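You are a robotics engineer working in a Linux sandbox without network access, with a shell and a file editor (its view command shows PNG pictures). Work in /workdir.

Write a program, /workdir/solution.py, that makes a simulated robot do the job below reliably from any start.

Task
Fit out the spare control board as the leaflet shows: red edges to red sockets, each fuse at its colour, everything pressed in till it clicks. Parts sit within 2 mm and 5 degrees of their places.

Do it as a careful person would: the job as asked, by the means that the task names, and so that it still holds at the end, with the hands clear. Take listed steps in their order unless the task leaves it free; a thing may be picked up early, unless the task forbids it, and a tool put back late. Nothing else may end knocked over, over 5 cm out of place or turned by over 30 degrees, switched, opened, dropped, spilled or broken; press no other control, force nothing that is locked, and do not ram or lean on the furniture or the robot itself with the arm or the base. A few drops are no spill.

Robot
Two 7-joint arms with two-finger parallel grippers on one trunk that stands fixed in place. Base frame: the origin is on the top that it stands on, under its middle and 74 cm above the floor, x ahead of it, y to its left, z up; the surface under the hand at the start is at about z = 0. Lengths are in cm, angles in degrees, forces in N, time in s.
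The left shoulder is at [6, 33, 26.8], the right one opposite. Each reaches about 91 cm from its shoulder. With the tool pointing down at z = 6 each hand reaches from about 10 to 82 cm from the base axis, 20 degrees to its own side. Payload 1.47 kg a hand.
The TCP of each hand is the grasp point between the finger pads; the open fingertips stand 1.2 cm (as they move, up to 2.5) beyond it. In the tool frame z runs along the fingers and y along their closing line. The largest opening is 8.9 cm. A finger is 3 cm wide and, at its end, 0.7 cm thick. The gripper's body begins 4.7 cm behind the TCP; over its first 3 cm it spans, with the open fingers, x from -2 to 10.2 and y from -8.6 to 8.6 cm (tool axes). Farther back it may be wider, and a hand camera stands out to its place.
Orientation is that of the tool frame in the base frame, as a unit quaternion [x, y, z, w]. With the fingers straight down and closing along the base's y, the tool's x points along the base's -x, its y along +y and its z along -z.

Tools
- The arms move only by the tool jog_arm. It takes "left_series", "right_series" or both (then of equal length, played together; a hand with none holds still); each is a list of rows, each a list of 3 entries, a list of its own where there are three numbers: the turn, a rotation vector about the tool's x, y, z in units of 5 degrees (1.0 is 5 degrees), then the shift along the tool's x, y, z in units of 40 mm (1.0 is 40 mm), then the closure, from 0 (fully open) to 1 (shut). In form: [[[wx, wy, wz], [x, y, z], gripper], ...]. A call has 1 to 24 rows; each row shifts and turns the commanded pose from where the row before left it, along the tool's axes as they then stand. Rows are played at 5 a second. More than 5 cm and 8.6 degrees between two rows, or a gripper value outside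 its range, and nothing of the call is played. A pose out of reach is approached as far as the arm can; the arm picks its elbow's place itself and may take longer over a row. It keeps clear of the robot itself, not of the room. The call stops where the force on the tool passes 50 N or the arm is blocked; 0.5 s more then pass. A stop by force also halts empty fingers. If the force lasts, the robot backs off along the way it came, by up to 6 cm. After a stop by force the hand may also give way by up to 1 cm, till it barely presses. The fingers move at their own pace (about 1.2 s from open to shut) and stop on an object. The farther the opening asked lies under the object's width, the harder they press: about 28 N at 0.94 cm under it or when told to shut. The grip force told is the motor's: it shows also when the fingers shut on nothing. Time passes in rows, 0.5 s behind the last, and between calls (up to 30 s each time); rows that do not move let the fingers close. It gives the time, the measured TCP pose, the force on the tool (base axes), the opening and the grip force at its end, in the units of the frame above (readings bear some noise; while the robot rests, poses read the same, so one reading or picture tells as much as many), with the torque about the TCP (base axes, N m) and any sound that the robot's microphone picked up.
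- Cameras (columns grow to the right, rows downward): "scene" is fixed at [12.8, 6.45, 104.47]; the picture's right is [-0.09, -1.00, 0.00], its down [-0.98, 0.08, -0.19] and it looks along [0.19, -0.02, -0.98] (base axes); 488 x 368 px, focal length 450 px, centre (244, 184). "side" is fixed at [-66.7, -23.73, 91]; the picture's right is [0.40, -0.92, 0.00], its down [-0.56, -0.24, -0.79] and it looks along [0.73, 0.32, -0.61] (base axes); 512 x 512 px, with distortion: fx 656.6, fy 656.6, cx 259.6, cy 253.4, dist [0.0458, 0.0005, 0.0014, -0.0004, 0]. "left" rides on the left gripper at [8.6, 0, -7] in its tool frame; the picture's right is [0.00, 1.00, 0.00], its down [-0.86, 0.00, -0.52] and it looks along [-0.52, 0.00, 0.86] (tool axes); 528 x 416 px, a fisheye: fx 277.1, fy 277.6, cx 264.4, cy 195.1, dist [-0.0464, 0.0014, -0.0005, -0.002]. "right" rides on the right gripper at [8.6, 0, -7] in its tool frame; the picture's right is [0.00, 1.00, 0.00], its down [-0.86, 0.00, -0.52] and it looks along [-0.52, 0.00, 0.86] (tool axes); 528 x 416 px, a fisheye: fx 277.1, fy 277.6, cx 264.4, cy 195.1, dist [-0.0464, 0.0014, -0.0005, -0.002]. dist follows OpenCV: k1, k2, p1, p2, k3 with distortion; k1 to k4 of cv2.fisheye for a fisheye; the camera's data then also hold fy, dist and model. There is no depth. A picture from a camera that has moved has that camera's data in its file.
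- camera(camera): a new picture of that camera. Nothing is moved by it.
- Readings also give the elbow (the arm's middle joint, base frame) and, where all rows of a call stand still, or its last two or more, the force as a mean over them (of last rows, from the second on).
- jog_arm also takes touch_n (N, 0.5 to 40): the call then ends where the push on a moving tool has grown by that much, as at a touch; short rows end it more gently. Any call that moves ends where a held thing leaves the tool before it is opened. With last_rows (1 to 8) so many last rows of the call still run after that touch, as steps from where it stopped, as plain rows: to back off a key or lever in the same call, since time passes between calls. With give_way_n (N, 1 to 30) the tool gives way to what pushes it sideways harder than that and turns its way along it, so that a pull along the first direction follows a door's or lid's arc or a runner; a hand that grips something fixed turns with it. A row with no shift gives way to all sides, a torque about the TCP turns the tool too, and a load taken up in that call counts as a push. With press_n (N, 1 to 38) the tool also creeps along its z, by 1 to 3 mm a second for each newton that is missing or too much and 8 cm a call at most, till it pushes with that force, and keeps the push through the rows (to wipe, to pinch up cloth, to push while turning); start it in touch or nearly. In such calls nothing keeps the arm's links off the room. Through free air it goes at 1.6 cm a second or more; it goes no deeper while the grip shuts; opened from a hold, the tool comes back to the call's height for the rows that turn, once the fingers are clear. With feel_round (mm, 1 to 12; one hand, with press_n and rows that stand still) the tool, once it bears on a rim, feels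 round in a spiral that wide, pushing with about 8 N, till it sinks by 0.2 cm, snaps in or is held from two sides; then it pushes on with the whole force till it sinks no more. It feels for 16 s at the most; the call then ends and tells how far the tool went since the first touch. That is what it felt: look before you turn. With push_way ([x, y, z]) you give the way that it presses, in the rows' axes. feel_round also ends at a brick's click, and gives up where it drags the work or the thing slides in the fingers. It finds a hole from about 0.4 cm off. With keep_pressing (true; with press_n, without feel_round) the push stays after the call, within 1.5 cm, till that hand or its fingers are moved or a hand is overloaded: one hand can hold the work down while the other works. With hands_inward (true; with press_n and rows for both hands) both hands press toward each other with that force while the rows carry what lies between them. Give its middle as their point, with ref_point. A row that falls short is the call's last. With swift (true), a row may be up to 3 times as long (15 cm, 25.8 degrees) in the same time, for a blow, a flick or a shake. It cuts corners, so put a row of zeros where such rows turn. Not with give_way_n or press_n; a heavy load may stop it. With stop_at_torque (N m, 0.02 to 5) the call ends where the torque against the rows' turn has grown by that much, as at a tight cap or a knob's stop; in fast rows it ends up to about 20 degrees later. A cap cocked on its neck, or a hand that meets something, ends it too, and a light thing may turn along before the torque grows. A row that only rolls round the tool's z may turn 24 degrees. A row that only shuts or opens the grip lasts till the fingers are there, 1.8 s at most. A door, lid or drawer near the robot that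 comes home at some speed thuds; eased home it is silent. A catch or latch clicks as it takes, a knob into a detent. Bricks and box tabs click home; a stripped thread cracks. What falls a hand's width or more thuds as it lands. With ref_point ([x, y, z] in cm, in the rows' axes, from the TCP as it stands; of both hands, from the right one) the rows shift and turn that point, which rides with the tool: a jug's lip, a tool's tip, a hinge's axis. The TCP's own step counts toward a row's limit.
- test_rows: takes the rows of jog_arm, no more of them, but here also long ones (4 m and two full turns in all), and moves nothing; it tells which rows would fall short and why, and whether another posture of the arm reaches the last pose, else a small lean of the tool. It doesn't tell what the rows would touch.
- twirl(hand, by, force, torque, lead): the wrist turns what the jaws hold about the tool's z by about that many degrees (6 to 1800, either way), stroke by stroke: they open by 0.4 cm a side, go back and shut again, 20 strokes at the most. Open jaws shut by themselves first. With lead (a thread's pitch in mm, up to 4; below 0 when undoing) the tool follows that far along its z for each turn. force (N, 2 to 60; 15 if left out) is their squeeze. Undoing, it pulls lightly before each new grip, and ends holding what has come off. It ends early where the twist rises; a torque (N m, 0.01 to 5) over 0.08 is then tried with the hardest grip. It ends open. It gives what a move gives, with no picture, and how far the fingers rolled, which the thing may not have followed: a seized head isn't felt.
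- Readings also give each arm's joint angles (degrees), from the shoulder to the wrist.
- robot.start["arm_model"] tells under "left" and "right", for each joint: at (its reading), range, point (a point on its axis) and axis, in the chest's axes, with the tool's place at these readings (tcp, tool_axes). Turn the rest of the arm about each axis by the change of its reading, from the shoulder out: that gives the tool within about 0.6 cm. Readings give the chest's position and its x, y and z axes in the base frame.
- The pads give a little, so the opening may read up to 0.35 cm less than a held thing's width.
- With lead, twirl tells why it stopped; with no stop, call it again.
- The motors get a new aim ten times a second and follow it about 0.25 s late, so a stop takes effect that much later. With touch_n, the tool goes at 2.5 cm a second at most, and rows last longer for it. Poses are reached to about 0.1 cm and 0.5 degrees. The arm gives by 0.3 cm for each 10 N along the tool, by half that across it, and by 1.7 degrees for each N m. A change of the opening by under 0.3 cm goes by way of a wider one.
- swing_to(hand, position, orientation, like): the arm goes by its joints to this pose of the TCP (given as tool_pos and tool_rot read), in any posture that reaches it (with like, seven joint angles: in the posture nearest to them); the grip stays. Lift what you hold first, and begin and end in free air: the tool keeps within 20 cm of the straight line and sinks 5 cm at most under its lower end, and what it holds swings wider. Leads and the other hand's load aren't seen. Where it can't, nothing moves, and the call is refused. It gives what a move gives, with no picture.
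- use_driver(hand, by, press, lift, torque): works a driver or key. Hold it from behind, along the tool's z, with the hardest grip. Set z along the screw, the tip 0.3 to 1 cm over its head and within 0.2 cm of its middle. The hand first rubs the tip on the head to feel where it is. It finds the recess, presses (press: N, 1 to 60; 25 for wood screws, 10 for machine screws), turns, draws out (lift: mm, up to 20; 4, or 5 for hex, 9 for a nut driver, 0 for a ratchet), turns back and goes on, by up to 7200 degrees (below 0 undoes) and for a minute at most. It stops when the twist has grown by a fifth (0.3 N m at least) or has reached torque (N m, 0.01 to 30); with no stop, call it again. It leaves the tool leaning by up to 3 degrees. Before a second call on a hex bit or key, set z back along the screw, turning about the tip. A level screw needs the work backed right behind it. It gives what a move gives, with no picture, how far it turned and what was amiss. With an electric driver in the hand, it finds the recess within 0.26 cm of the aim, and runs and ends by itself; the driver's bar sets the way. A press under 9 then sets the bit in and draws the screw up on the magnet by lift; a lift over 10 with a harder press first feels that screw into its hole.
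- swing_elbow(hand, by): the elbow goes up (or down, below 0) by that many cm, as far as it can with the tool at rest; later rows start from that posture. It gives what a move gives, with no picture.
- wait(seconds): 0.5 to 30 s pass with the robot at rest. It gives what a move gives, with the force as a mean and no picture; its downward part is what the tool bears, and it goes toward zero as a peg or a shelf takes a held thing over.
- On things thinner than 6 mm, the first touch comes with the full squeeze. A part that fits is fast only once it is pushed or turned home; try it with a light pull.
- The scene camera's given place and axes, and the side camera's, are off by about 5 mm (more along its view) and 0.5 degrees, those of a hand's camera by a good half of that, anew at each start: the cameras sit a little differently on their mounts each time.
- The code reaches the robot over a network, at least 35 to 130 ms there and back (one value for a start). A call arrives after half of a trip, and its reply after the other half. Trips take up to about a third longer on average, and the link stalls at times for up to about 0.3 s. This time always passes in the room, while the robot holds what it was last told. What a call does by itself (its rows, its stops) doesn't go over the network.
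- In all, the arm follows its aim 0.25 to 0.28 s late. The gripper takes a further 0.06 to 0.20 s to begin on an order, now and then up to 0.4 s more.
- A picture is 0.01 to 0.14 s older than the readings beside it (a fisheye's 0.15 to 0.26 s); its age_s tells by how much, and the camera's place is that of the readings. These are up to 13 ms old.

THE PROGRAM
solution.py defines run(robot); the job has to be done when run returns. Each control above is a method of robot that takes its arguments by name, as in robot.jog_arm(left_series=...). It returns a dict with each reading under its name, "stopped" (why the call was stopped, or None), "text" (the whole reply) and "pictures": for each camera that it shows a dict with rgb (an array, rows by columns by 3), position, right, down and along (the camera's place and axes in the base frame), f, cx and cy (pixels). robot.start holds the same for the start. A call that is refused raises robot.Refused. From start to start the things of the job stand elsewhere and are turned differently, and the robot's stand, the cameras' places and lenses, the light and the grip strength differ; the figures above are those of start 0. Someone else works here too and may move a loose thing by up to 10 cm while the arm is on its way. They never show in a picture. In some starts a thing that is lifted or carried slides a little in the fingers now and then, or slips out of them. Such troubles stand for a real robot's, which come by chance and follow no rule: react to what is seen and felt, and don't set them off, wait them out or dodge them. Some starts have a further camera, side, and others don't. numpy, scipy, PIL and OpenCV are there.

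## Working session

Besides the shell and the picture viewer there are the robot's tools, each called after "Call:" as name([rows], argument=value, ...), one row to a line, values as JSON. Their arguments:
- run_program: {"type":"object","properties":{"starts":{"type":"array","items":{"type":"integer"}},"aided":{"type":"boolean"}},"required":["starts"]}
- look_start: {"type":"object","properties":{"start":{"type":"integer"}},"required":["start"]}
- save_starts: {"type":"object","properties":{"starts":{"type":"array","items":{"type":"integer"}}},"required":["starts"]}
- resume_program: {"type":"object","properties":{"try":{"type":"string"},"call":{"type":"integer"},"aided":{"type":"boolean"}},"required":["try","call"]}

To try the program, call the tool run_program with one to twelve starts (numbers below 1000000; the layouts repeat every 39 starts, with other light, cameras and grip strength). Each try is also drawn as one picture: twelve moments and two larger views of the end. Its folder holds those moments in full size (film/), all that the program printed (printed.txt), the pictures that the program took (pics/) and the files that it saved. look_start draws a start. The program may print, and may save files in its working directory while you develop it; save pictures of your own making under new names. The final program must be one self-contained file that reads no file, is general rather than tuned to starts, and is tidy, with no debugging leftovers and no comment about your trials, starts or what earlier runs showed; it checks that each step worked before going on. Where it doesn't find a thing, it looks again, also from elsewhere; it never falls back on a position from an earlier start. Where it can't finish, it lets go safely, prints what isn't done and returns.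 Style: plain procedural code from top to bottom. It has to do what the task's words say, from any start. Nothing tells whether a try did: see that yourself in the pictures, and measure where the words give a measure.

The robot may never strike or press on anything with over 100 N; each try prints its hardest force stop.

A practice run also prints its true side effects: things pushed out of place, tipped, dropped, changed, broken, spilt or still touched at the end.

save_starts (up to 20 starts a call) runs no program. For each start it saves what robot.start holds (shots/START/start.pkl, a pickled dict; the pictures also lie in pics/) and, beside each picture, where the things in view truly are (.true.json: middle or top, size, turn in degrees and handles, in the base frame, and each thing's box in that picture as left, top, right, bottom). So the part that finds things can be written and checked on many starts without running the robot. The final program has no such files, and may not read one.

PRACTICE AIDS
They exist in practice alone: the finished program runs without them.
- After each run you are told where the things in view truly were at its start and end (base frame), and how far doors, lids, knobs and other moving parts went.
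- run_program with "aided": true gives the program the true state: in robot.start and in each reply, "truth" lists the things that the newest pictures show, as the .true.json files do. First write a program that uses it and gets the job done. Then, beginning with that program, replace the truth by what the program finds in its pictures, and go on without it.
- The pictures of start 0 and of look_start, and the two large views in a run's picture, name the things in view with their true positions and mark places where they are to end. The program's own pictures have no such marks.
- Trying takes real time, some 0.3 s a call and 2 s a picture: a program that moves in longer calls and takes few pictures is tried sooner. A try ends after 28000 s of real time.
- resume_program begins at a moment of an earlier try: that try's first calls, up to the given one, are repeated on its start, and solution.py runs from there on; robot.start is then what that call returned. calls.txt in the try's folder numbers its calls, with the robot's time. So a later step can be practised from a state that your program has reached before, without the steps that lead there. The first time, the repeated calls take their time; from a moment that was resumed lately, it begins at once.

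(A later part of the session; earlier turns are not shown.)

```bash
cd /workdir; cat src/finding.py src/views.py
```

```text
# ---------------------------------------------------------------- looking round

TILT_COSTS = {"above": {-31: 0, -15: 0.7, 0: 2}, "close": {15: 0, 0: 0.4, 28: 0.8, -20: 1.2}, "board": {0: 0, 15: 1, -15: 1}}


def sight_cost(cameras, target):
    """Low for camera places from which nothing known stands before the target."""
    ways = cameras - target
    lengths = np.linalg.norm(ways, axis=1)[:, None, None]
    points = target + ways[:, None] / lengths * (2.5 + (lengths - 2.5) * np.linspace(0, 1, 14)[:, None] ** 1.5)
    fixed = np.vstack([TRUNK_BALLS] + [state["arms"][hand]["column"] for hand in HANDS])
    tall = np.minimum(box_distance(points, state["walls"]).min(1), ball_gap(points, np.zeros(14), fixed))
    return 8 * (tall < 0.3) + 1.5 * (box_distance(points, state["low boxes"]).min(1) < 0)


def view_of(target, distance, manner, earlier=(), hands=HANDS, spread=45):
    """A picture of the target, from a side that the earlier views have not had; None if no hand gets near."""
    off_axis = np.radians({"above": 31, "close": 22, "board": 15}[manner])
    azimuths = np.arange(0, 360, 30) + state["random"].uniform(0, 30)
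    turns = [turn("z", azimuth) @ POINT_DOWN @ turn("y", -tilt) for tilt in TILT_COSTS[manner] for azimuth in azimuths]
    lens = state["camera_in_tool"]["left"][:3, 3]
    for reach in (distance, distance + 8, distance + 18):
        local = lens + reach * np.array([-np.sin(off_axis), 0, np.cos(off_axis)])
        poses = np.array([frame(rot, target - rot @ local) for rot in turns])
        cameras = poses[:, :3, :3] @ lens + poses[:, :3, 3]
        penalties = np.repeat(list(TILT_COSTS[manner].values()), len(azimuths)) + sight_cost(cameras, target)
        for view in earlier:
            alike = np.clip((cameras - target) @ unit(view["camera"][:3, 3] - target) / reach, -1, 1)
            penalties += np.maximum(0, spread - np.degrees(np.arccos(alike))) / 3
        options = []
        for hand in sorted(hands, key=lambda hand: hand != state["active"]):
            if not options or options[0][0] > 4.5:
                found = find_postures(hand, poses, [[0, 0, 0.8, 2.6]], state["parking"][other_hand(hand)], 1.2, 7)
                for T, (postures, costs), penalty in zip(poses, found, penalties):
                    way = np.abs((postures - joints_of(hand)) * [1, 1, 1, 1, 0.7, 0.7, 0.4]).max(1) / 60
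                    totals = 0.6 * costs + way + penalty + 1.0 * (hand != state["active"])
                    options += [(totals.min(), hand, T, postures[np.argsort(totals)])] if len(totals) and penalty < 8 else []
                options.sort(key=lambda option: option[0])
        for _, hand, T, postures in options[:3]:
            take_up(hand)
            if state["closure"][hand] < 1:
                set_gap(hand, 0)
            if travel(hand, T, postures):
                return look(hand)
    return None


def note_room(views):
    """Finds the leaflet anew, and lists it with the walls that stand round the bench."""
    board, leaflet = state["board"], find_leaflet(views)
    state["leaflet"] = leaflet
    state["walls"] = [(board @ frame(None, [0, 92, 0]), np.array([300, 50, 300])),
                      (board @ frame(None, [-111, 0, 0]), np.array([50, 300, 300])),
                      (board @ frame(None, [95, 32, 13]), np.array([28, 12, 14])),
                      (leaflet @ PANEL @ frame(None, [0, 16.2, -0.2]), np.array([21, 16.3, 0.5])),
                      (leaflet @ frame(None, [0, 5, 6.7]), np.array([21, 5, 6.6]))]


def first_look():
    """Finds the board and the leaflet, with the hands high and their cameras turned this way and that."""
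    views = [make_view(name, picture) for name, picture in state["readings"]["pictures"].items()]
    for hand in HANDS:
        state["closure"][hand] = 1.0
    wrist = frame(None, [0, 0, -17])
    raised = {hand: shifted(T, max(0, 30 - T[2, 3]) * UP) for hand, T in state["tool"].items()}
    for pitch, roll in ((35, 0), (10, 25), (10, -25), (-20, 0)):
        for hand in HANDS:
            jog(hand, raised[hand] @ wrist @ frame(turn("x", roll) @ turn("y", pitch)) @ inverse(wrist), step=3)
            views.append(look(hand))
        state["board"] = find_board(views)
        if state["board"] is not None:
            note_room(views)
            return views
    return None


def calibrate_hand(hand):
    views = []
    for _ in range(3):
        view = view_of(apply(state["board"], [0, 0, 1.5]), 15, "board", views, [hand], 30)
        if view is not None:
            sight_board(view, [(ROUGH, 5), (MEDIUM, 4), (FINE, 5)])
            calibrate()
            views.append(view)
    return views


def survey(views, first_time=False):
    """Looks over the whole bench, finds the holders and maps what else lies there."""
    for hand, places in zip(HANDS, ([(-27, -12), (-27, 10), (0, 10)], [(0, -14), (27, -12), (27, 10)])):
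        if first_time:
            views += calibrate_hand(hand)
        views += filter(None, [view_of(apply(state["board"], [x, y, 0]), 30, "above") for x, y in places])
    views = [view for view in views if view["name"] in HANDS]
    for view in views:
        view["camera"] = view["nominal"] @ state["mount"][view["name"]]
    note_room(views)
    state["holders"], state["tried"] = find_holders(views), []
    clear_map()
    update_map(views)
    note_obstacles()


def glance(at):
    """Maps the surroundings of a place anew."""
    update_map(list(filter(None, [view_of(at * [1, 1, 0], 30, "above")])))
    note_obstacles()


def settled(kind, T):
    """The pose levelled, where it is nearly so, and set on what it lies on."""
    model = MODELS[kind]
    middle = apply(T, middle_of(model))
    rot = T[:3, :3] @ tilting(unit(T[2, :3] * (np.abs(T[2, :3]) > 0.075)), T[2, :3])
    poses = np.array([frame(rot, middle - rot @ middle_of(model) + rise * UP) for rise in np.arange(-0.34, 0.35, 0.02)])
    ground = solids_near([BENCH] + scenery(state["parts"]), middle, radius_of(kind) + 4)
    free = separation(poses, model, ground).min(1, initial=9) > -0.015
    return poses[free.argmax() or len(poses) // 2]


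def refit(part, views, spread):
    """Fits a part that lies still to new views, and tells whether it is there."""
    kind, T, screens = part["kind"], part["pose"], scenery([part])
    for levels in ([(ROUGH, 3), (MEDIUM, 3)], [(FINE, 4)]):
        T = settled(kind, T)
        T = fit(MODELS[kind], T, views, levels, (T, 30 * firmness_of([spread, spread, 0.04], [2, 2, 40 * spread])), screens)[0]
    verdict = judge(kind, T, views, screens)
    trace("refit", part, (T, verdict))
    if verdict["good"]:
        part["pose"] = T
    return verdict["good"]


def loose_parts():
    return [part for part in state["parts"] if not part["seated"]]


def forget(part):
    state["parts"] = [other for other in state["parts"] if other is not part]


def lose(part, at):
    """Notes that a part is not where it was thought to be, and where to look for it first."""
    forget(part)
    state["hints"].append(np.array(at))
    state["tried"] = [place for place in state["tried"] if np.linalg.norm(place - at) > 15]


def still_wanted(kind):
    return COUNTS[kind] - sum(part["kind"] == kind and part["seated"] for part in state["parts"])


def identify(views, near):
    """The part that best explains the strange thing near this point, or None."""
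    steps = np.arange(-2, 2.1, 0.1)
    points = grid(near[0] + steps, near[1] + steps, near[2:])[:, :, 0]
    areas = np.mean([[sampled(view, layer * view["judged"], points).sum() / 100 for layer in cv2.split(view["strange"])]
                     for view in views], 0)
    best, most = None, 0
    for kind in KEY_COLOURS:
        least = 0.0 if kind == "radio module" else 0.25 * min(1.0, 0.3 * areas[0]) + 0.4 * areas[1:].max()
        known = sum(part["kind"] == kind for part in state["parts"])
        wanted = still_wanted(kind) and (known < COUNTS[kind] or hue_layer(areas, kind) > 0.3 * areas[0])
        if wanted and hue_layer(areas, kind) >= least and (best is None or kind != "radio module"):
            T = recognise(views, near, kind)
            verdict = judge(kind, T, views, scenery())
            trace("identify", (kind, near, areas), (T, verdict))
            part = {"kind": kind, "pose": T, "seated": False}
            apart_from_known = all(np.linalg.norm(centre_of(part) - centre_of(other)) > 1 for other in state["parts"])
            if verdict["good"] and verdict["fine"] > 0.35 and verdict["gain"] > max(most, 60 * radius_of(kind) ** 2) and apart_from_known:
                best, most = part, verdict["gain"]
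    return best


def inspect(at, size=1.5):
    """Looks closely at a place from two sides, and brings what is known of the things there up to date."""
    views = []
    state["tried"].append(at)
    for _ in range(2):
        views += filter(None, [view_of(at, 13 + 1.6 * size, "close", views)])
    if len(views) < 2:
        return
    for holder in state["holders"]:
        if np.abs(apply(inverse(holder["pose"]), at)[:2] / (11, 8)).max() < 1:
            T, share = fit_flat(MODELS[holder["kind"]], holder["pose"], views, scenery([holder]))
            holder["pose"] = T if share > 0.15 else holder["pose"]
    for part in loose_parts():
        if np.linalg.norm((centre_of(part) - at)[:2]) < 4 and not refit(part, views, 0.2):
            forget(part)
    update_map(views)
    done = []
    for _ in range(4):
        peaks = [peak for peak in map_peaks(state["map"]["layers"][..., 0], 0.5, 0.15)[0]
                 if np.linalg.norm((peak - at)[:2]) < 3.5 + size and all(np.linalg.norm(peak - other) > 1.5 for other in done)]
        if not peaks:
            break
        peak = min(peaks, key=lambda peak: np.linalg.norm(peak - at))
        part = identify(views, peak)
        if part is None or np.linalg.norm(centre_of(part) - peak) < radius_of(part["kind"]):
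            done.append(peak)
        if part is not None:
            same = [other for other in loose_parts() if other["kind"] == part["kind"]]
            if len(same) >= still_wanted(part["kind"]):
                forget(same[0])
            state["parts"].append(part)
            refit(part, views, 0.1)
            update_map(views)
    for part in loose_parts():
        part["inspected"] = part.get("inspected") or np.linalg.norm((centre_of(part) - at)[:2]) < 1 + 1.2 * size
    note_obstacles()


def likeliest_place(kind):
    """Where on the map a part of this kind most likely lies, and how likely."""
    layers, sigma = state["map"]["layers"], 0.45 * radius_of(kind)
    own = hue_layer(layers, kind)
    layer = 0.6 * layers[..., 0] + own - 0.5 * layers[..., 1:].max(-1) if kind == "radio module" else own + 0.1 * layers[..., 0]
    places, heights = map_peaks(layer, sigma, 0.02)
    for place in state["tried"]:
        heights = heights * np.where(np.linalg.norm((places - place)[:, :2], axis=1) < 2.5, 0.15, 1)
    return (places[heights.argmax()], heights.max()) if len(places) else (None, 0)


def least_seen_place():
    chart = state["map"]
    local = apply(inverse(state["board"]), chart["points"])
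    unseen = chart["inside"] * np.exp(-chart["weight"] / 0.15) * (np.abs(local[..., :2]) < (44, 26)).all(-1)
    unseen = blur(unseen, 3 / CELL) * state["random"].uniform(0.5, 1, unseen.shape)
    return chart["points"].reshape(-1, 3)[unseen.argmax()]


def find_part(kind):
    """A loose part of this kind, seen from close by; None if it is nowhere to be found."""
    for attempt in range(1, 25):
        known = [part for part in loose_parts() if part["kind"] == kind]
        for part in known:
            if part.get("inspected"):
                return part
        place, likelihood = likeliest_place(kind)
        if known:
            known[0]["inspected"] = True
            inspect(centre_of(known[0]), radius_of(kind))
        elif state["hints"]:
            glance(state["hints"].pop())
        elif attempt % 10 == 0:
            survey([])
        elif place is None or (likelihood < 0.1 and attempt % 2):
            glance(least_seen_place())
        else:
            inspect(place, radius_of(kind))
    return None
TABLE_COLOUR = np.array([0.75, 0.6, 0.38])


def finger_tip(gap):
    """How far the fingertips stand beyond the TCP at this opening."""
    return np.sqrt(5.47 ** 2 - (gap / 2 - 0.9) ** 2) - 2.96


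def finger_boxes(gap):
    tip, boxes = finger_tip(gap), []
    for side in (-1, 1):
        inner = side * gap / 2
        boxes += [("black", -1.6, 1.6, inner, inner + side * 0.62, tip - 4.0, tip),
                  ("black", -0.8, 0.8, inner, inner + side * 1.3, tip - 5.0, tip - 0.7),
                  ("black", -1.7, 1.7, inner, inner + side * 2.6, tip - 8.0, tip - 4.0)]
    return boxes


def light_of(rgb, usable):
    """Colour and strength of the light, judged by the bench top."""
    pixels = rgb[::4, ::4][usable[::4, ::4] > 0]
    red, green, blue = (pixels + 0.01).T
    wood = (red > 0.25) & (green / red > 0.62) & (green / red < 0.95) & (blue / green > 0.42) & (blue / green < 0.76)
    if wood.sum() < 50:
        return np.ones(3)
    bright = pixels[wood][red[wood] >= np.median(red[wood])]
    return np.median(bright, 0) / TABLE_COLOUR


def robot_balls(camera):
    """Balls that cover the robot, without the wrist and hand that carry this camera."""
    balls = [TRUNK_BALLS]
    for hand in HANDS:
        arm = state["arms"][hand]
        moving = np.c_[arm_balls(hand, joints_of(hand))[0], arm["radii"]]
        balls += [arm["column"], moving[arm["links"] < (5 if hand == camera else 7)]]
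    return np.vstack(balls)


def make_view(name, picture):
    rgb = picture["rgb"].astype(np.float32) / 255
    view = {"name": name, "lens": lens_of(picture), "rgb": rgb, "nominal": camera_frame(picture), "up": UP,
            "fingers": [], "usable": np.ones(rgb.shape[:2], np.float32)}
    view["camera"] = view["nominal"] @ state["mount"].get(name, np.eye(4))
    if name in HANDS:
        view["tool"] = view["nominal"] @ inverse(state["camera_in_tool"][name])
        view["gap"] = state["readings"][name + "_finger_gap"]
        view["fingers"] = [(make_model(finger_boxes(view["gap"])), view["tool"])]
        along = sample_rays(view, 1)
        view["usable"] = ((along[2] > 0.52) & (along[1] < 0.62 * along[2])).astype(np.float32)
    view["rgb"] = (rgb / light_of(rgb, view["usable"])).astype(np.float32)
    view["tint"] = tint_of(blur(view["rgb"], 0.7))
    view["robot"] = robot_balls(name)
    return view


def look(hand, settle=0.7):
    time.sleep(settle)
    picture = state["robot"].camera(camera=hand)["pictures"][hand]
    view = make_view(hand, picture)
    state["tool"][hand] = view["tool"]
    trace("picture", picture, view)
    return view


def fit(model, T, views, levels, anchor=None, screens=(), pad=10):
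    patches = [patch for patch in (make_patch(view, model, T, pad, screens) for view in views) if patch]
    return refine(model, T, patches, levels, anchor)


def calibrate():
    """Solves for the board's pose and the cameras' mounts from all sightings of the board."""
    for _ in range(3):
        H, g = np.zeros((18, 18)), np.zeros(18)
        H[:6, :6] = firmness_of([5, 5, 0.04], [0.1, 0.1, 10])
        flat = frame(turn("z", heading(state["board"])), state["board"][:3, 3] * [1, 1, 0])
        g[:6] = H[:6, :6] @ difference(flat, state["board"])
        for i, hand in enumerate(HANDS):
            own = np.s_[6 + 6 * i:12 + 6 * i]
            H[own, own] = firmness_of(0.25, 0.4)
            g[own] = H[own, own] @ difference(np.eye(4), state["mount"][hand])
            for nominal, seen, information in state["sightings"][hand]:
                camera = nominal @ state["mount"][hand]
                lever = np.cross(np.eye(3), state["board"][:3, 3] - camera[:3, 3])
                J = np.zeros((6, 18))
                J[:, :6] = np.eye(6)
                J[:, own] = -np.block([[np.eye(3), -lever], [np.zeros((3, 3)), np.eye(3)]]) @ np.kron(np.eye(2), camera[:3, :3])
                H += J.T @ information @ J
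                g += J.T @ information @ difference(camera @ seen, state["board"])
        step = np.linalg.solve(H, g)
        state["board"] = nudged(state["board"], step[:6])
        for i, hand in enumerate(HANDS):
            state["mount"][hand] = state["mount"][hand] @ nudged(np.eye(4), step[6 + 6 * i:12 + 6 * i])


def sight_board(view, levels, screens=()):
    T, results, H = fit(MODELS["board"], state["board"], [view], levels, (state["board"], firmness_of(0.3, 0.5)), screens)
    ray = T[:3, 3] - view["camera"][:3, 3]
    distance = np.linalg.norm(ray)
    spread = (np.linalg.inv(H * 0.02 + firmness_of(5, 20))
              + np.linalg.inv(firmness_of(0.002 * distance, np.array([0.025, 0.025, 0.008]) * distance)))
    spread[:3, :3] += np.outer(ray, ray) * (0.0004 * distance) ** 2
    state["sightings"][view["name"]].append((view["nominal"], inverse(view["camera"]) @ T, np.linalg.inv(spread)))
    return T
```

```bash
cd /workdir; cat src/parts.py src/dev.py src/x3.py
```

```text
# ---------------------------------------------------------------- finding and recognising the parts

KEY_COLOURS = {"axis driver": "blue", "extruder driver": "gold", "red fuse": "red", "blue fuse": "sky",
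               "yellow fuse": "yellow", "terminal block": "green", "radio module": "red", "host module": "purple",
               "fan bridge": "orange"}
HUES = sorted(set(KEY_COLOURS.values()))
CELL = 0.4
LEAFLET_PANEL = make_model([("paper", -21.3, 21.3, -0.3, 33, -0.6, 0.1)])


def radius_of(kind):
    return np.linalg.norm(np.subtract(*MODELS[kind]["bounds"])) / 2


def centre_of(part):
    return apply(part["pose"], middle_of(MODELS[part["kind"]]))


def scenery(without=()):
    """(model, pose) of the board, the holders and the parts that are known and not in a hand."""
    things = [thing for thing in state["holders"] + state["parts"] if not any(thing is other for other in without)]
    return [(MODELS["board"], state["board"])] + [(MODELS[thing["kind"]], thing["pose"]) for thing in things]


def study(view):
    """Marks in the view what neither the bench nor a known thing explains: in all, then by hue.

    Also notes which pixels can be judged, and how the view would look without the strange things.
    """
    height, width = view["usable"].shape
    albedo, depth = np.tile(np.float32(TABLE_COLOUR), (height, width, 1)), np.full((height, width), FAR)
    large = np.zeros((height, width), np.uint8)
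    for model, T in scenery():
        window = window_round(view, apply(T, bounding_corners(model)), 12)
        if window is not None:
            area = np.s_[window[1]:window[3], window[0]:window[2]]
            reach, number = cast(model, T, view, window, 1)[:2]
            nearer = reach < depth[area]
            large[area] |= nearer & (model is MODELS["fan bridge"] or model is MODELS["host module"])
            depth[area][nearer], albedo[area][nearer] = reach[nearer], model["colours"][model["material"][number[nearer]]]
    on_thing = (depth < FAR)[..., None]
    vivid = 1.22 * tint_of(albedo) + on_thing * GREY_TINT
    dull = np.where(on_thing, GREY_TINT, 0.95 * BENCH_TINT)
    kernel = cv2.getStructuringElement(cv2.MORPH_ELLIPSE, (2 * int(2.5 + 25 / view["camera"][2, 3]) + 1,) * 2)
    excess = np.zeros((height, width), np.float32)
    for angle in np.arange(12) * np.pi / 6:
        way = np.float32([np.cos(angle), np.sin(angle)])
        excess = np.maximum(excess, view["tint"] @ way - cv2.dilate(np.maximum(vivid @ way, dull @ way), kernel))
    strange = np.clip((excess - 0.12 - 0.15 * (np.linalg.norm(vivid - dull, axis=-1) > 0.3)) / 0.15, 0, 1).astype(np.float32)
    strange *= 1 - cv2.dilate(large, np.ones((3, 3), np.uint8))
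    colour = view["tint"] - GREY_TINT
    strength = np.linalg.norm(colour, axis=-1) + 1e-6
    layers = [strange]
    for hue in HUES:
        match = colour @ np.float32(unit(tint_of(np.array(COLOURS[hue])))) / strength
        layers.append(strange * np.clip((match - 0.88) / 0.07, 0, 1) * np.clip((strength - 0.3) / 0.3, 0, 1))
    panel = cast(LEAFLET_PANEL, state["leaflet"] @ PANEL, view, (0, 0, width, height), 0.5)[1] >= 0
    panel = cv2.resize(cv2.dilate(panel.astype(np.uint8), np.ones((3, 3), np.uint8)), (width, height))
    view["strange"], view["judged"] = np.dstack(layers), open_view(view) * (1 - panel)
    plain = (1 - strange) * view["judged"] + 1e-4
    light, dark = (cv2.blur(image.sum(2) * plain, (81, 81)) for image in (view["rgb"], albedo))
    shade = np.clip(view["rgb"].sum(2) / albedo.sum(2) * dark / light, 0.6, 1.15)
    view["ground"] = albedo * (light / dark * (shade + strange * (1 - shade)))[..., None]


def support_height(points):
    """Height of the bench, a holder's plate or the board under these points."""
    height = np.zeros(points.shape[:-1])
    plates = [(holder["pose"], (8.5, 5.5), 0.52) for holder in state["holders"]]
    for T, half, top in plates + [(state["board"], (10, 6.6), 0.6), (state["board"], (8.2, 5.2), PCB_TOP)]:
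        height[(np.abs(apply(inverse(T), points)[..., :2]) < half).all(-1)] = top
    return height


def clear_map():
    """Starts a new map of the bench, in the board's axes, of the things that are not yet recognised."""
    points = apply(state["board"], grid(np.arange(-56, 54, CELL), np.arange(-35, 39, CELL), [0.0])[:, :, 0])
    inside = (np.abs(apply(inverse(state["leaflet"]), points)[..., :2]) > (21.5, 10)).any(-1)
    for centre in [np.zeros(3)] + [state["arms"][hand]["points"][0] for hand in HANDS]:
        inside &= np.linalg.norm((points - centre)[..., :2], axis=-1) > 6.6
    points[..., 2] = support_height(points) + 0.7
    state["map"] = {"points": points, "inside": inside, "weight": np.zeros(inside.shape),
                    "layers": np.zeros(inside.shape + (1 + len(HUES),), np.float32)}


def update_map(views):
    chart = state["map"]
    total, weights = 0, 0
    for view in views:
        study(view)
        toward = view["camera"][:3, 3] - chart["points"]
        distance = np.linalg.norm(toward, axis=-1)
        weight = sampled(view, view["judged"], chart["points"]) * (toward[..., 2] / distance) ** 3 * (30 / distance) ** 2
        weight *= chart["inside"] * (toward[..., 2] > 0.42 * distance)
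        seen = np.dstack([sampled(view, layer, chart["points"]) for layer in cv2.split(view["strange"])])
        total, weights = total + seen * weight[..., None], weights + weight
    kept = np.where(weights > 0, 0.4 * np.minimum(chart["weight"], 1.0), chart["weight"])
    chart["layers"] = np.float32((total + chart["layers"] * kept[..., None]) / (weights + kept + 1e-9)[..., None])
    chart["weight"] = weights + kept


def map_peaks(layer, sigma, least):
    """Points (n, 3) and heights of the layer's peaks, after smoothing by sigma (cm); highest first."""
    smooth = blur(np.ascontiguousarray(layer), sigma / CELL)
    size = 2 * int(1 + 1.5 * sigma / CELL) + 1
    peaks = (smooth >= cv2.dilate(smooth, np.ones((size, size), np.uint8))) & (smooth > least)
    order = np.argsort(-smooth[peaks])
    return state["map"]["points"][peaks][order], smooth[peaks][order]


def hue_layer(layers, kind):
    return layers[..., 1 + HUES.index(KEY_COLOURS[kind])]


def strange_middle(views, kind, near):
    """The point near this one round which all the views show most of something of this kind."""
    size = radius_of(kind)
    step = size / 6
    steps = np.arange(-12, 13) * step
    points = grid(near[0] + steps, near[1] + steps, np.arange(0, 5.5, step))
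    flat, filled = points.reshape(len(steps), -1, 3), 1.0
    for view in views:
        unlike = np.clip(np.abs(view["rgb"] - view["ground"]).sum(2) / view["ground"].sum(2) * 4 - 0.5, 0, 1)
        image = 0.7 * np.maximum(view["strange"][..., 0], unlike) + 0.3 * hue_layer(view["strange"], kind)
        image = np.where(view["judged"] > 0, image, 0.3)
        filled = np.minimum(filled, sampled(view, image, flat))
    filled = gaussian_filter(filled.reshape(points.shape[:3]), 2.8, mode="constant")
    filled *= np.exp(-((points - near)[..., :2] ** 2).sum(-1) / (2 * (1.3 * size) ** 2))
    return points.reshape(-1, 3)[filled.argmax()]


def tilting(way, onto):
    """The shortest turn that takes one direction onto another."""
    axis = np.cross(way, onto)
    angle = np.degrees(np.arctan2(np.linalg.norm(axis), np.dot(way, onto)))
    return turn(axis if np.linalg.norm(axis) > 1e-6 else "y", angle)


def trial_turns():
    """Orientations that cover all the ways a part may lie, up to a half turn about its own upright."""
    ups = [(0, 0, 1), (0, 0, -1), (1, 0, 0), (0, 1, 0), (1, 0, 1), (0, 1, 1), (1, 0, -1), (0, 1, -1), (1, 1, 0), (1, -1, 0)]
    return [turn("z", yaw) @ tilting(unit(up), UP) for up in ups for yaw in range(0, 360 if any(up[:2]) else 180, 36)]


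def share_of(results):
    """How much of the contrast, where the model lies, the model explains."""
    return sum(r["gain"] for r in results) / (sum(r["contrast"] for r in results) + 1e-9)


def seen_tint(model, results, material):
    """Mean tint of the pixels where the model has this material, and how many they are."""
    if material not in model["names"] or not results:
        return np.zeros(2), 0
    *total, area = sum(r["tints"][model["names"].index(material)] for r in results)
    return np.array(total) / (area + 1e-9) - GREY_TINT, area


def hue_agreement(kind, results):
    """From 0 to 1, how well the part shows its key colour; near 0.5 where little of that is in view."""
    (seen, area), expected = seen_tint(MODELS[kind], results, KEY_COLOURS[kind]), tint_of(np.array(COLOURS[KEY_COLOURS[kind]]))
    along = seen @ unit(expected)
    agreement = (along - np.linalg.norm(seen - along * unit(expected))) / (0.25 * np.linalg.norm(expected))
    doubt = 0.1 * sum(r["tints"][:, 2].sum() for r in results) + 1
    return (np.clip(agreement, 0, 1) * area + doubt / 2) / (area + doubt)


def redness(kind, results):
    """From 0 to 1, how red the part is where its red edge should be."""
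    seen, area = seen_tint(MODELS[kind], results, "red")
    return (np.clip(seen @ unit(tint_of(np.array(COLOURS["red"]))), 0, 1) * area + 4) / (area + 10)


def total_cost(kind, T, patches, level):
    model = MODELS[kind]
    results = [compare(model, T, patch, level, False) for patch in patches]
    if not all(results):
        return np.inf
    corners = apply(T, model["centres"][:, None] + (2 * SIGNS - 1) * model["halves"][:, None])
    sunk = 2 * max(0, (support_height(corners) - corners[..., 2]).max() - 0.3)
    odd = 0.3 * (1 - hue_agreement(kind, results)) + 0.6 * (level in (MEDIUM, FINE)) * (1 - redness(kind, results))
    return sum(r["cost"] for r in results) * (1 + sunk + odd)


HALF_TURN = frame(turn("z", 180))


def recognise(views, near, kind):
    """The pose in which a part of this kind best fits the strange thing near this point."""
    model, middle, reach = MODELS[kind], strange_middle(views, kind, near), 0.9 * radius_of(kind)
    room = make_model([("black", *[-reach, reach] * 3)])
    patches = [patch for patch in (make_patch(view, room, frame(None, middle), 4, scenery()) for view in views) if patch]
    for patch in patches:
        left, top, right, bottom = patch["window"]
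        patch["ground"] = patch["view"]["ground"][top:bottom, left:right]
    first = COARSE if reach > 2.5 else ROUGH
    trials = [frame(rot, middle - rot @ middle_of(model)) for rot in trial_turns()]
    for level, rounds, keep in ((first, 0, 45), (first, 2, 16), (first, 5, 6), (ROUGH, 3, 3), (MEDIUM, 4, 3), (FINE, 4, 1)):
        if level == MEDIUM:
            trials += [T @ HALF_TURN for T in trials]
        trials = [refine(model, T, patches, [(level, rounds)])[0] for T in trials]
        costs = [total_cost(kind, T, patches, level) for T in trials]
        ranked, trials = [trials[i] for i in np.argsort(costs)], []
        trace("ranked", level, (ranked, np.sort(costs)))
        for T in ranked:
            if len(trials) < keep and all(apart(T, other)[1] > 10 for other in trials):
                trials.append(T)
    return trials[0]


def judge(kind, T, views, screens):
    """How well a part in this pose explains the views; lead tells how much redder its red edge is than the other."""
    model = MODELS[kind]
    patches = [patch for patch in (make_patch(view, model, T, 8, screens) for view in views) if patch]
    medium, own, turned = ([r for r in (compare(model, pose, patch, level, False) for patch in patches) if r]
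                           for pose, level in ((T, MEDIUM), (T, FINE), (T @ HALF_TURN, FINE)))
    verdict = {"share": share_of(medium), "fine": share_of(own), "hue": hue_agreement(kind, own), "gain": sum(r["gain"] for r in medium),
               "lead": redness(kind, own) - redness(kind, turned)}
    verdict["good"] = verdict["share"] > 0.5 and verdict["fine"] > 0.2 and verdict["hue"] > 0.35 and verdict["lead"] > -0.1
    return verdict
import pickle, copy
np.set_printoptions(precision=2, suppress=True, linewidth=250)
DEV={'n':0,'t0':time.time(),'truth':[],'cpu':0,'where':{}}
def log(*a):
    with open('log.txt','a') as f: print(*a,file=f)
def deg(d): return np.r_[d[:3],np.degrees(d[3:])]
def onb(p): return apply(inverse(state['board']),p) if state.get('board') is not None else np.array(p)
def vs(j): return 'sh %.2f fi %.2f hue %.2f lead %.2f g %d %s'%(j['share'],j['fine'],j['hue'],j['lead'],j['gain'],'GOOD' if j['good'] else 'bad')
def ps(kind,T):
    c=apply(T,middle_of(MODELS[kind])); s=f"{kind} {onb(c)} up {T[2,:3]}"
    th=[t for t in DEV['truth'] if t['name'].split()[-1]==kind.split()[-1]]
    if th:
        t=min(th,key=lambda t:np.linalg.norm(c-t['centre']))
        if np.linalg.norm(c-t['centre'])<3: s+=f" [err {c-t['centre']} tilt {t['tilt']}]"
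    return s
def trace(name,a,r):
    if name in('ranked',): return
    if name in('swing_to','jog_arm'): DEV['cpu']=time.process_time()
    if name=='refused': log('REFUSED',a,r)
    elif name=='picture':
        DEV['n']+=1
        keep={k:copy.deepcopy(state.get(k)) for k in('board','mount','leaflet','holders','parts','held','camera_in_tool','parking','walls')}
        pickle.dump(dict(pic={k:v for k,v in a.items() if k!='rgb'},cam=r['name'],state=keep,readings={k:v for k,v in state['readings'].items() if k not in('pictures','text','arm_model','truth')}),open(f"v{DEV['n']:03d}.pkl",'wb'))
        log(f"  pic {DEV['n']} {r['name']}")
    elif name in('swing_to','jog_arm'):
        h=a.get('hand') or ('left' if 'left_series' in a else 'right')
        log('    ',name[:3],h[0],'t',r['clock'],onb(r[h+'_tool_pos']),'lean %.0f'%np.degrees(np.arccos(min(1,-tool_pose(h)[2,2]))),'gap',r[h+'_finger_gap'],'F',r[h+'_wrist_force'],('dq %.0f'%np.abs(np.array(r[h+'_joint angles'])-a['like']).max()) if 'like' in a else '',
            ('STOP '+r['stopped'].replace('the force on the tool changed by as much as was asked','touch').split(';')[0][:120]) if r['stopped'] else '',('HEARD '+str(r['heard'])) if r.get('heard') else '','real %.0f'%(time.time()-DEV['t0']))
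    elif name=='board': log('board score %.2f'%a,[round(f[1],2) for f in r])
    elif name=='holder': log('holder score %.2f'%a,[round(f[2],2) for f in r],onb(r[0][1][:3,3]),{h:deg(difference(state['mount'][h],np.eye(4))) for h in HANDS})
    elif name=='identify': log('  identify at',onb(a[1]),a[2].round(1),ps(a[0],r[0]),vs(r[1]))
    elif name=='refit': log('  refit',ps(a['kind'],r[0]),'moved',deg(difference(r[0],a['pose'])),vs(r[1]))
    elif name=='plan':
        ln=lambda T:round(np.degrees(np.arccos(-T[2,2])))*(1 if T[2,0]>0 else -1); m=r
        ds=lambda m:f"{m['hand']} cost {m['cost']:.2f} grip {m['solid']},{m['axis']} tip {apply(m['tool'],[0,0,finger_tip(m['width'])])}"
        if m is None: t='None'
        elif 'taker' in m: t=f"HAND {ds(m)} lean {ln(a['pose']@m['tool'])} | {ds(m['taker'])} lean {ln(m['taker']['goal']@m['taker']['tool'])} meet {onb(m['meeting'][:3,3]).round()} {ln(m['meeting']@m['tool'])} {ln(m['meeting']@m['taker']['tool'])}"
        else: t=f"{'FIT' if m['fitting'] else 'down'} {ds(m)} lean {ln(a['pose']@m['tool'])} -> {ln(m['goal']@m['tool'])} to {onb(m['goal'][:3,3])}"
        log('PLAN',ps(a['kind'],a['pose']),t)
    elif name=='meeting': log('  meeting',ps(a['kind'],a['pose']),'moved',deg(r[0]),vs(r[1]))
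    elif name in('at grasp','pushed'): log('  '+name,'tool off',np.kron(np.eye(2),state['board'][:3,:3].T)@deg(difference(state['tool'][a],r)))
    elif name=='over seat': log('  over seat: tool off',np.kron(np.eye(2),state['board'][:3,:3].T)@deg(difference(state['tool'][a],r[0])),'board seen',deg(difference(r[1],state['board'])))
    elif name=='held': log('  held change',deg(difference(r[0],a['in_hand'])),'slid %.2f'%r[1],vs(r[2]))
    elif name=='seated': log('SEATED?',ps(a['kind'],a['pose']),'side %.2f height %.2f angle %.1f'%r[:3],vs(r[3]))
    else: log(name,a,r)
_run=run
def run(robot):
    pickle.dump({k:v for k,v in robot.start.items() if k!='pictures'},open('start.pkl','wb'))
    def note(r):
        th=r.get('truth'); th=th['things'] if isinstance(th,dict) else th
        if th is not None:
            DEV['truth']=th
            for t in th:
                if t['name'][-4:] in('flet','lder') and state.get('board') is not None and abs(onb(t['centre'])[0])<55:
                    w=(t['centre'],t['yaw']); o=DEV['where'].setdefault(t['name'],w)
                    if o!=w: log('MOVED',t['name'],o,w); DEV['where'][t['name']]=w
        return r
    class Wrapped:
        start=robot.start; Refused=robot.Refused
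        def camera(self,**k): return note(robot.camera(**k))
        def __getattr__(self,n): return getattr(robot,n)
        def swing_to(self,**k):
            h=k['hand']; rec=dict(hand=h,q0=joints_of(h),like=np.array(k['like']),other=joints_of(other_hand(h)),t0=state['readings']['clock'],gap=state['readings'][h+'_finger_gap'],held=state['held'][h] is not None,cpu=time.process_time()-DEV['cpu'])
            try:
                r=robot.swing_to(**k); rec.update(q1=np.array(r[h+'_joint angles']),t1=r['clock'],stopped=r['stopped'],text=r['text'][:200]); return r
            finally:
                with open('swings.pkl','ab') as f: pickle.dump(rec,f)
    try: _run(Wrapped())
    except Exception:
        import traceback; log(traceback.format_exc()); raise
ATTEMPTS=4
def insert(part, move, rim):
    hand, seat = move["hand"], move["goal"]; B=state['board'][:3,:3]
    entry=rim-seat[2,3]; kind=part['kind']
    goal=seat@inverse(part['in_hand'])
    creep(hand,shifted(goal,(entry+2)*UP))
    offs=[(0,0),(.15,0),(-.15,0),(0,.15),(0,-.15),(.3,0),(-.3,0),(0,.3),(0,-.3),(0,0)]
    for mode,(dx,dy) in [('push',o) for o in offs[:5]]+[('feel',o) for o in offs]:
        if not holds(hand,move): return None
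        creep(hand,shifted(goal,(entry+.4)*UP))
        view=look(hand) if 'fuse' in kind else measure_held(hand,part)
        if view is None: view=look(hand)
        seen=board_in(view,[(MODELS[kind],view['tool']@part['in_hand'])])
        goal=seat@inverse(part['in_hand']); G=shifted(goal,B@[dx,dy,0]); c=state['clicks']
        E=lambda:' '.join('%d'%round(100*x) for x in (state['tool'][hand]-goal)[:3,3]@B)
        creep(hand,shifted(G,(entry+.12)*UP)); e0=E(); t=state['readings']['clock']
        if mode=='push': r=creep(hand,shifted(G,-.5*UP),step=.1,touch_n=17)
        else: r=jog(hand,rest=2,press_n=18,feel_round=3,push_way=(-state['tool'][hand][2,:3]).tolist())
        txt=[l for l in r['text'].splitlines() if not re.match(r'\w+( \w+)?: [\[\d-]',l)]
        log('T',kind[:6],mode,(dx,dy),'from',e0,'to',E(),'F',np.round(np.array(r[hand+'_wrist_force'])@B).astype(int),r.get('heard') or '','%.0fs'%(r['clock']-t),'seen',np.round(100*(seen-state['board'])[:3,3]@B).astype(int),str(r['stopped'])[-60:] if mode=='feel' else '',' '.join(txt)[-150:] if mode=='feel' else '')
        if (mode,dx,dy)==('feel',0,0) and DEV.get('last')==kind: return 0
        if mode=='feel': DEV['last']=kind
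        r=jog(hand,shifted(state['tool'][hand],(1.0-(state['tool'][hand]-goal)[2,3])*UP),step=.15)
        if r.get('heard') or state['clicks']>c: log('T   up',r.get('heard'),r['stopped'])
def finish_seating(part,move,clicked): return True
import re
def _run(robot):
    prepare(robot); views=first_look(); note_obstacles()
    state["parking"] = {hand: choose_parking(hand) for hand in HANDS}
    survey(views, first_time=True)
    x=round(robot.start['left_tool_pos'][0],1)
    log('START',x)
    todo=[STEPS[5],STEPS[8],STEPS[0],STEPS[10]] if x==43.6 else [STEPS[10],STEPS[9],STEPS[11],STEPS[6]]
    for step in todo:
        log('RESULT',step[0],fit_part(*step))
```

```bash
cd /workdir; cat src/vision.py; cat tmp/lg.py tmp/crops.py tmp/ed.py; ls runs | tail -30
```

```text
# ---------------------------------------------------------------- fitting box models to pictures

FAR = np.float32(1e4)
FACE_NORMALS = np.repeat(np.eye(3), 2, 0) * np.tile([-1, 1], 3)[:, None]


def bounding_corners(model):
    lo, hi = model["bounds"]
    return lo + SIGNS * (hi - lo)


def middle_of(model):
    return sum(model["bounds"]) / 2


def blur(image, sigma):
    return cv2.GaussianBlur(image, (0, 0), sigma, borderType=cv2.BORDER_REPLICATE).reshape(image.shape)


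def sample_rays(view, density):
    """Rays (3, rows, columns) through the whole picture; staggered, so that straight edges fall evenly."""
    cache = state.setdefault("rays", {})
    key = (view["name"], density)
    if key not in cache:
        v, u = np.indices((int(view["rgb"].shape[0] * density), int(view["rgb"].shape[1] * density)))
        pixels = np.dstack([u + (v * 0.618) % 1, v + (u * 0.618) % 1]) / density - 0.5
        cache[key] = np.ascontiguousarray(rays(view["lens"], pixels).transpose(2, 0, 1), np.float32)
    return cache[key]


def window_round(view, points, pad):
    """The pixel box (left, top, right, bottom) that holds these points, or None if they are out of view."""
    local = apply(inverse(view["camera"]), points)
    pixels = project(view["lens"], np.vstack([local, (local + local[::-1][np.argsort(local[:, 0])]) / 2]))
    size = np.array(view["rgb"].shape[1::-1])
    lo = np.clip(np.floor((pixels.min(0) - pad) / 4) * 4, 0, size).astype(int)
    hi = np.clip(np.ceil((pixels.max(0) + pad) / 4) * 4, 0, size).astype(int)
    return (*lo, *hi) if (hi - lo).min() >= 12 and local[:, 2].max() > 1 else None


def cast(model, T, view, window, density):
    """Depth and box number for each ray of the window; also the rays and their origin in the model's frame."""
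    left, top, right, bottom = (int(edge * density) for edge in window)
    camera = inverse(T) @ view["camera"]
    along = np.tensordot(camera[:3, :3].astype(np.float32), sample_rays(view, density)[:, top:bottom, left:right], 1)
    reciprocal = 1 / (along + np.float32(1e-12))
    local = apply(inverse(camera), model["corners"])
    pixels = (project(view["lens"], local) + 0.5) * density - [left, top]
    span = (pixels.max(1) - pixels.min(1)).max(1, keepdims=True)
    pad = 1.5 + span * span / (1000 * density)
    size = [right - left, bottom - top]
    first = np.clip(pixels.min(1) - pad, 0, size).astype(int)
    last = np.clip(pixels.max(1) + pad + 1, 0, size).astype(int)
    lo = (model["lo"] - camera[:3, 3]).astype(np.float32)[..., None, None]
    hi = (model["hi"] - camera[:3, 3]).astype(np.float32)[..., None, None]
    depth = np.full(size[::-1], FAR)
    number = np.full(size[::-1], -1, np.int32)
    for i in np.flatnonzero((last > first).all(1) & (local[..., 2].max(1) > 0.5)):
        area = np.s_[first[i, 1]:last[i, 1], first[i, 0]:last[i, 0]]
        a, b = lo[i] * reciprocal[(slice(None),) + area], hi[i] * reciprocal[(slice(None),) + area]
        enter = np.minimum(a, b).max(0)
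        hit = (enter < np.maximum(a, b).min(0)) & (enter < depth[area]) & (enter > 0)
        np.copyto(depth[area], enter, where=hit)
        number[area][hit] = i
    return depth, number, along, camera[:3, 3].astype(np.float32)


def make_patch(view, model, T, pad, screens=()):
    """The piece of a view round a model, with the (model, pose) pairs that may hide some of it."""
    window = window_round(view, apply(T, bounding_corners(model)), pad)
    if window is None:
        return None
    return {"view": view, "window": window, "screens": list(screens) + view["fingers"], "layers": {}}


def patch_layer(patch, scale, density):
    """The patch's pixels at a scale, their weights, and the depth of what may hide the model."""
    if (scale, density) not in patch["layers"]:
        view, (left, top, right, bottom) = patch["view"], patch["window"]
        size = (int((right - left) * scale), int((bottom - top) * scale))
        image = cv2.resize(view["rgb"][top:bottom, left:right], size, interpolation=cv2.INTER_AREA)
        usable = cv2.resize(view["usable"][top:bottom, left:right], size, interpolation=cv2.INTER_AREA)
        depth = np.full((size[1] * density, size[0] * density), FAR)
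        for model, T in patch["screens"]:
            depth = np.minimum(depth, cast(model, T, view, patch["window"], scale * density)[0])
        patch["layers"][scale, density] = image, usable, depth
    return patch["layers"][scale, density]


def colour_priors(model, T, groups, up):
    """Expected colour of each (material, face) group, and how firmly it is held: shade and gloss are loose."""
    albedo = model["colours"][groups // 6]
    facing = FACE_NORMALS[groups % 6] @ T[:3, :3].T @ up
    expected = albedo * (0.74 + 0.26 * facing)[:, None]
    gloss = np.where(facing > 0.6, 0.5, 0.07) + 0.6 * (np.ptp(albedo, axis=1) < 0.1 * albedo.max(1)) * albedo[:, 0]
    spread = (0.4 ** 2 * albedo[:, :, None] * albedo[:, None, :] + (gloss ** 2)[:, None, None]
              + 0.06 ** 2 * np.eye(3))
    return expected, 0.06 ** 2 * np.linalg.inv(spread)


def compare(model, T, patch, level, slopes=True):
    """Draws the model into the patch in the best fitting colours and tells how well that matches.

    Gives the cost with and without the model, and the normal equations for a nudge about the model's origin.
    """
    scale, density, sigma, sharpen = level
    view = patch["view"]
    image, usable, screen = patch_layer(patch, scale, density)
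    height, width = usable.shape
    depth, number, along, origin = cast(model, T, view, patch["window"], scale * density)
    hit = (number >= 0) & (depth < screen + 0.1)
    if hit.sum() < 6:
        return None
    shrink = lambda a: cv2.resize(a.astype(np.float32), (width, height), interpolation=cv2.INTER_AREA)
    hidden = cv2.dilate(shrink((number >= 0) & ~hit), np.ones((3, 3), np.uint8))
    mask = (usable * (hidden < 0.1))[..., None]
    boxes, direction = number[hit], along[:, hit].T
    entry = (np.where(direction > 0, model["lo"][boxes], model["hi"][boxes]) - origin) / (direction + 1e-12)
    axis = entry.argmax(1)
    faces = 2 * axis + (direction[np.arange(len(axis)), axis] < 0)
    groups, members = np.unique(model["material"][boxes] * 6 + faces, return_inverse=True)
    count = len(groups)
    label = np.full(hit.shape, count)
    label[hit] = members
    rows, columns = np.nonzero(hit)
    cover = np.bincount(((rows // density) * width + columns // density) * count + members,
                        minlength=height * width * count).reshape(height, width, count)
    cover = cover.astype(np.float32) / density ** 2
    if "ground" in patch and not sharpen:
        behind = shrink(patch["ground"])
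    else:
        outside = (cv2.dilate(shrink(number >= 0), np.ones((3, 3), np.uint8)) < 0.05) * usable + 1e-5
        outside = np.dstack([image * outside[..., None], outside]).astype(np.float32)
        behind = blur(outside, 2.0) + 0.02 * cv2.blur(outside, (21, 21))
        behind = behind[..., :3] / behind[..., 3:]

    def filtered(layers, own):
        layers = blur(blur(layers, own) * mask if own else layers * mask, sigma)
        return (layers - sharpen * blur(layers, 2.0)).reshape(height * width, -1)

    lens_blur = 0.62 * scale
    empty = 1 - blur(cover.sum(2), lens_blur)[..., None]
    target, basis = filtered(image - empty * behind, 0), filtered(cover, lens_blur)
    expected, firmness = colour_priors(model, T, groups, view["up"])
    firmness = firmness * (0.5 * (basis ** 2).sum(0) + 0.02)[:, None, None]
    prior = np.zeros((count, 3, count, 3))
    prior[np.arange(count), :, np.arange(count), :] = firmness
    prior = prior.reshape(3 * count, 3 * count)
    tolerance = 0.22 * (1 - 0.65 * sharpen)
    weight = np.ones((height * width, 1), np.float32)
    for _ in range(2):
        system = np.kron(basis.T @ (basis * weight), np.eye(3)) + prior
        colours = np.linalg.solve(system, (basis.T @ (target * weight)).ravel() + prior @ expected.ravel())
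        residual = target - basis @ colours.reshape(-1, 3).astype(np.float32)
        squared = (residual ** 2).sum(1, keepdims=True) / tolerance ** 2
        weight = 1 / np.sqrt(1 + squared)
    off = colours - expected.ravel()
    plain = 2 * np.sqrt(1 + (filtered(image - behind, 0) ** 2).sum(1) / tolerance ** 2) - 2
    misfit, odd_colours = 2 * np.sqrt(1 + squared[:, 0]) - 2, off @ prior @ off / tolerance ** 2
    own = empty.ravel() < 0.97
    materials = (cover * mask).reshape(-1, count) @ np.eye(len(model["names"]), dtype=np.float32)[groups // 6]
    result = {"cost": float(misfit.sum() + odd_colours), "plain": float(plain.sum()), "contrast": float(plain[own].sum()),
              "gain": float((plain - misfit)[own].sum() - odd_colours), "area": float(materials.sum()),
              "tints": materials.T ** 2 @ np.c_[tint_of(image).reshape(-1, 2), np.ones(len(own))] / scale ** 2,
              "colours": colours.reshape(-1, 3), "groups": groups, "residual": residual, "cover": cover,
              "behind": behind, "weight": weight, "mask": mask}
    if not slopes:
        return result

    palette = np.vstack([colours.reshape(-1, 3), np.zeros(3)]).astype(np.float32)
    to_camera = inverse(view["camera"]) @ T
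    change = np.zeros((height * width, 18), np.float32)
    for axis, (down, right) in enumerate(((0, 1), (1, 0))):
        rows, columns = np.nonzero(label[down:, right:] != label[:label.shape[0] - down, :label.shape[1] - right])
        pair = (rows, columns), (rows + down, columns + right)
        shades = [palette[label[at]] + (label[at] == count)[:, None] * behind[at[0] // density, at[1] // density]
                  for at in pair]
        second = depth[pair[1]] < depth[pair[0]]
        at = rows + down * second, columns + right * second
        point = origin + along[:, at[0], at[1]].T * depth[at][:, None]
        local = apply(to_camera, point)
        moved = project(view["lens"], local[:, None] + 0.01 * np.vstack([np.zeros(3), view["camera"][:3, :3]]))
        flow = (moved[:, 1:, axis] - moved[:, :1, axis]) * (100 * scale)
        flow = np.hstack([flow, np.cross(point @ T[:3, :3].T, flow)])
        values = ((shades[0] - shades[1])[:, :, None] * flow[:, None, :] / (2 * density)).reshape(-1, 18)
        for at in pair:
            np.add.at(change, (at[0] // density) * width + at[1] // density, values.astype(np.float32))
    J = filtered(change.reshape(height, width, 18), lens_blur).reshape(-1, 3, 6)
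    weighted = (J * weight[:, :, None]).reshape(-1, 6)
    coupling = (basis.T @ weighted.reshape(-1, 18)).reshape(3 * count, 6)
    result["H"] = (weighted.T @ J.reshape(-1, 6) - coupling.T @ np.linalg.solve(system, coupling)) / tolerance ** 2
    result["J"] = J
    result["g"] = weighted.T @ residual.ravel() / tolerance ** 2
    return result


# Levels of detail: picture scale, rays per pixel and side, extra blur, and how much of the smooth part is dropped.
COARSE, ROUGH, MEDIUM, FINE = (0.25, 2, 1.6, 0.0), (0.5, 1, 1.3, 0.0), (0.5, 2, 0.7, 0.6), (1, 2, 0.6, 0.95)


def firmness_of(shift, degrees):
    """Information matrix for these standard deviations (one number or one per axis)."""
    return np.diag(1 / np.r_[np.broadcast_to(shift, 3), np.radians(np.broadcast_to(degrees, 3))] ** 2)


def in_axes(information, T):
    """An information matrix that was given in the axes of T, in the outer axes."""
    turned = np.kron(np.eye(2), T[:3, :3])
    return turned @ information @ turned.T


def refine(model, T, patches, levels, anchor=None):
    """Gauss-Newton on the pose. anchor is (pose, information): what is known beforehand.

    Gives the pose, the last comparison of each patch, and the information about the pose.
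    """
    known, information = anchor or (T, np.zeros((6, 6)))
    results, H = [], np.zeros((6, 6))
    for level, rounds in levels:
        best, least, step = T, np.inf, np.zeros(6)
        for _ in range(rounds):
            trial = [r for r in (compare(model, T, patch, level) for patch in patches) if r]
            if not trial:
                return best, results, H
            off = difference(known, T)
            cost = sum(r["cost"] for r in trial) + off @ information @ off
            if cost > 1.02 * least:
                step = 0.35 * step
            else:
                best, least, results, H = T, cost, trial, sum(r["H"] for r in trial)
                to_middle = np.eye(6)
                to_middle[:3, 3:] = np.cross(T[:3, :3] @ middle_of(model), np.eye(3))
                damping = to_middle.T @ firmness_of(0.8, 25) @ to_middle
                step = 1.3 * np.linalg.solve(H + information + damping, sum(r["g"] for r in trial) + information @ off)
            T = nudged(best, step)
            if step @ H @ step < 0.0003 * sum(r["plain"] for r in results):
                break
    return T, results, H
import sys,re
run=sys.argv[1]; pat=sys.argv[2] if len(sys.argv)>2 else ''; n=int(sys.argv[3]) if len(sys.argv)>3 else 60; full=len(sys.argv)>4
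L=open(f'/workdir/runs/{run}/log.txt').read().splitlines()
if pat.isdigit(): i0=int(pat)
else: i0=next((i for i,l in enumerate(L) if re.search(pat,l)),0)
k=0
for i,l in enumerate(L[i0:],i0):
    if l.startswith('MOVED') and '-69.0' in l: continue
    if not full and (re.match(r' +(swi|jog) ',l) and 'HEARD' not in l and 'STOP' not in l or re.match(r' +pic',l)): continue
    l=re.sub(r' +',' ',l).replace('[ ','[').replace(' ]',']'); l=re.sub(r'stopped in row \d+ \(\w+ hand\): ','',l); l=re.sub(r' real \d+','',l); l=re.sub(r'(?<![\d])0\.',r'.',l)
    print(i,l[:200]); k+=1
    if k>=n: break
# crops.py run n1 n2 ... : crop round the fingertips
exec(open('/workdir/tmp/lab2.py').read())
run=sys.argv[1]; ims=[]; R=int(os.environ.get('R',70))
for n in map(int,sys.argv[2:]):
    v=restore(run,n); c=project(v['lens'],apply(inverse(v['camera'])@v['tool'],[0,0,3.0])).astype(int)
    im=cv2.imread(pics(run)[n-1])[max(0,c[1]-R):c[1]+R,c[0]-R:c[0]+R]
    im=cv2.resize(im,(400,400),interpolation=cv2.INTER_CUBIC); cv2.putText(im,str(n),(5,20),0,.7,(0,0,255),2); ims.append(im)
sheet(ims,3)
def sub(f,a,b,n=1):
    s=open(f'/workdir/src/{f}.py').read(); assert s.count(a)>=1,(f,a); open(f'/workdir/src/{f}.py','w').write(s.replace(a,b) if n==0 else s.replace(a,b,n))
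def redef(f,name,text):
    import re
    s=open(f'/workdir/src/{f}.py').read(); m=re.search(r'^def %s\(.*?(?=^\S|\Z)'%name,s,re.S|re.M); assert m,name
    open(f'/workdir/src/{f}.py','w').write(s[:m.start()]+(text.strip('\n')+'\n\n\n' if text else '')+s[m.end():])
008_start0
009_start0
010_start12
010_start19
010_start36
010_start5
011_start0
011_start2
011_start36
011_start7
012_start0
012_start12
012_start2
012_start7
013_start0
013_start2
013_start36
013_start7
014_start0
014_start14
014_start2
014_start7
015_start0
015_start2
015_start7
016_start7
017_start7
018_start7
019_start0
019_start7
```

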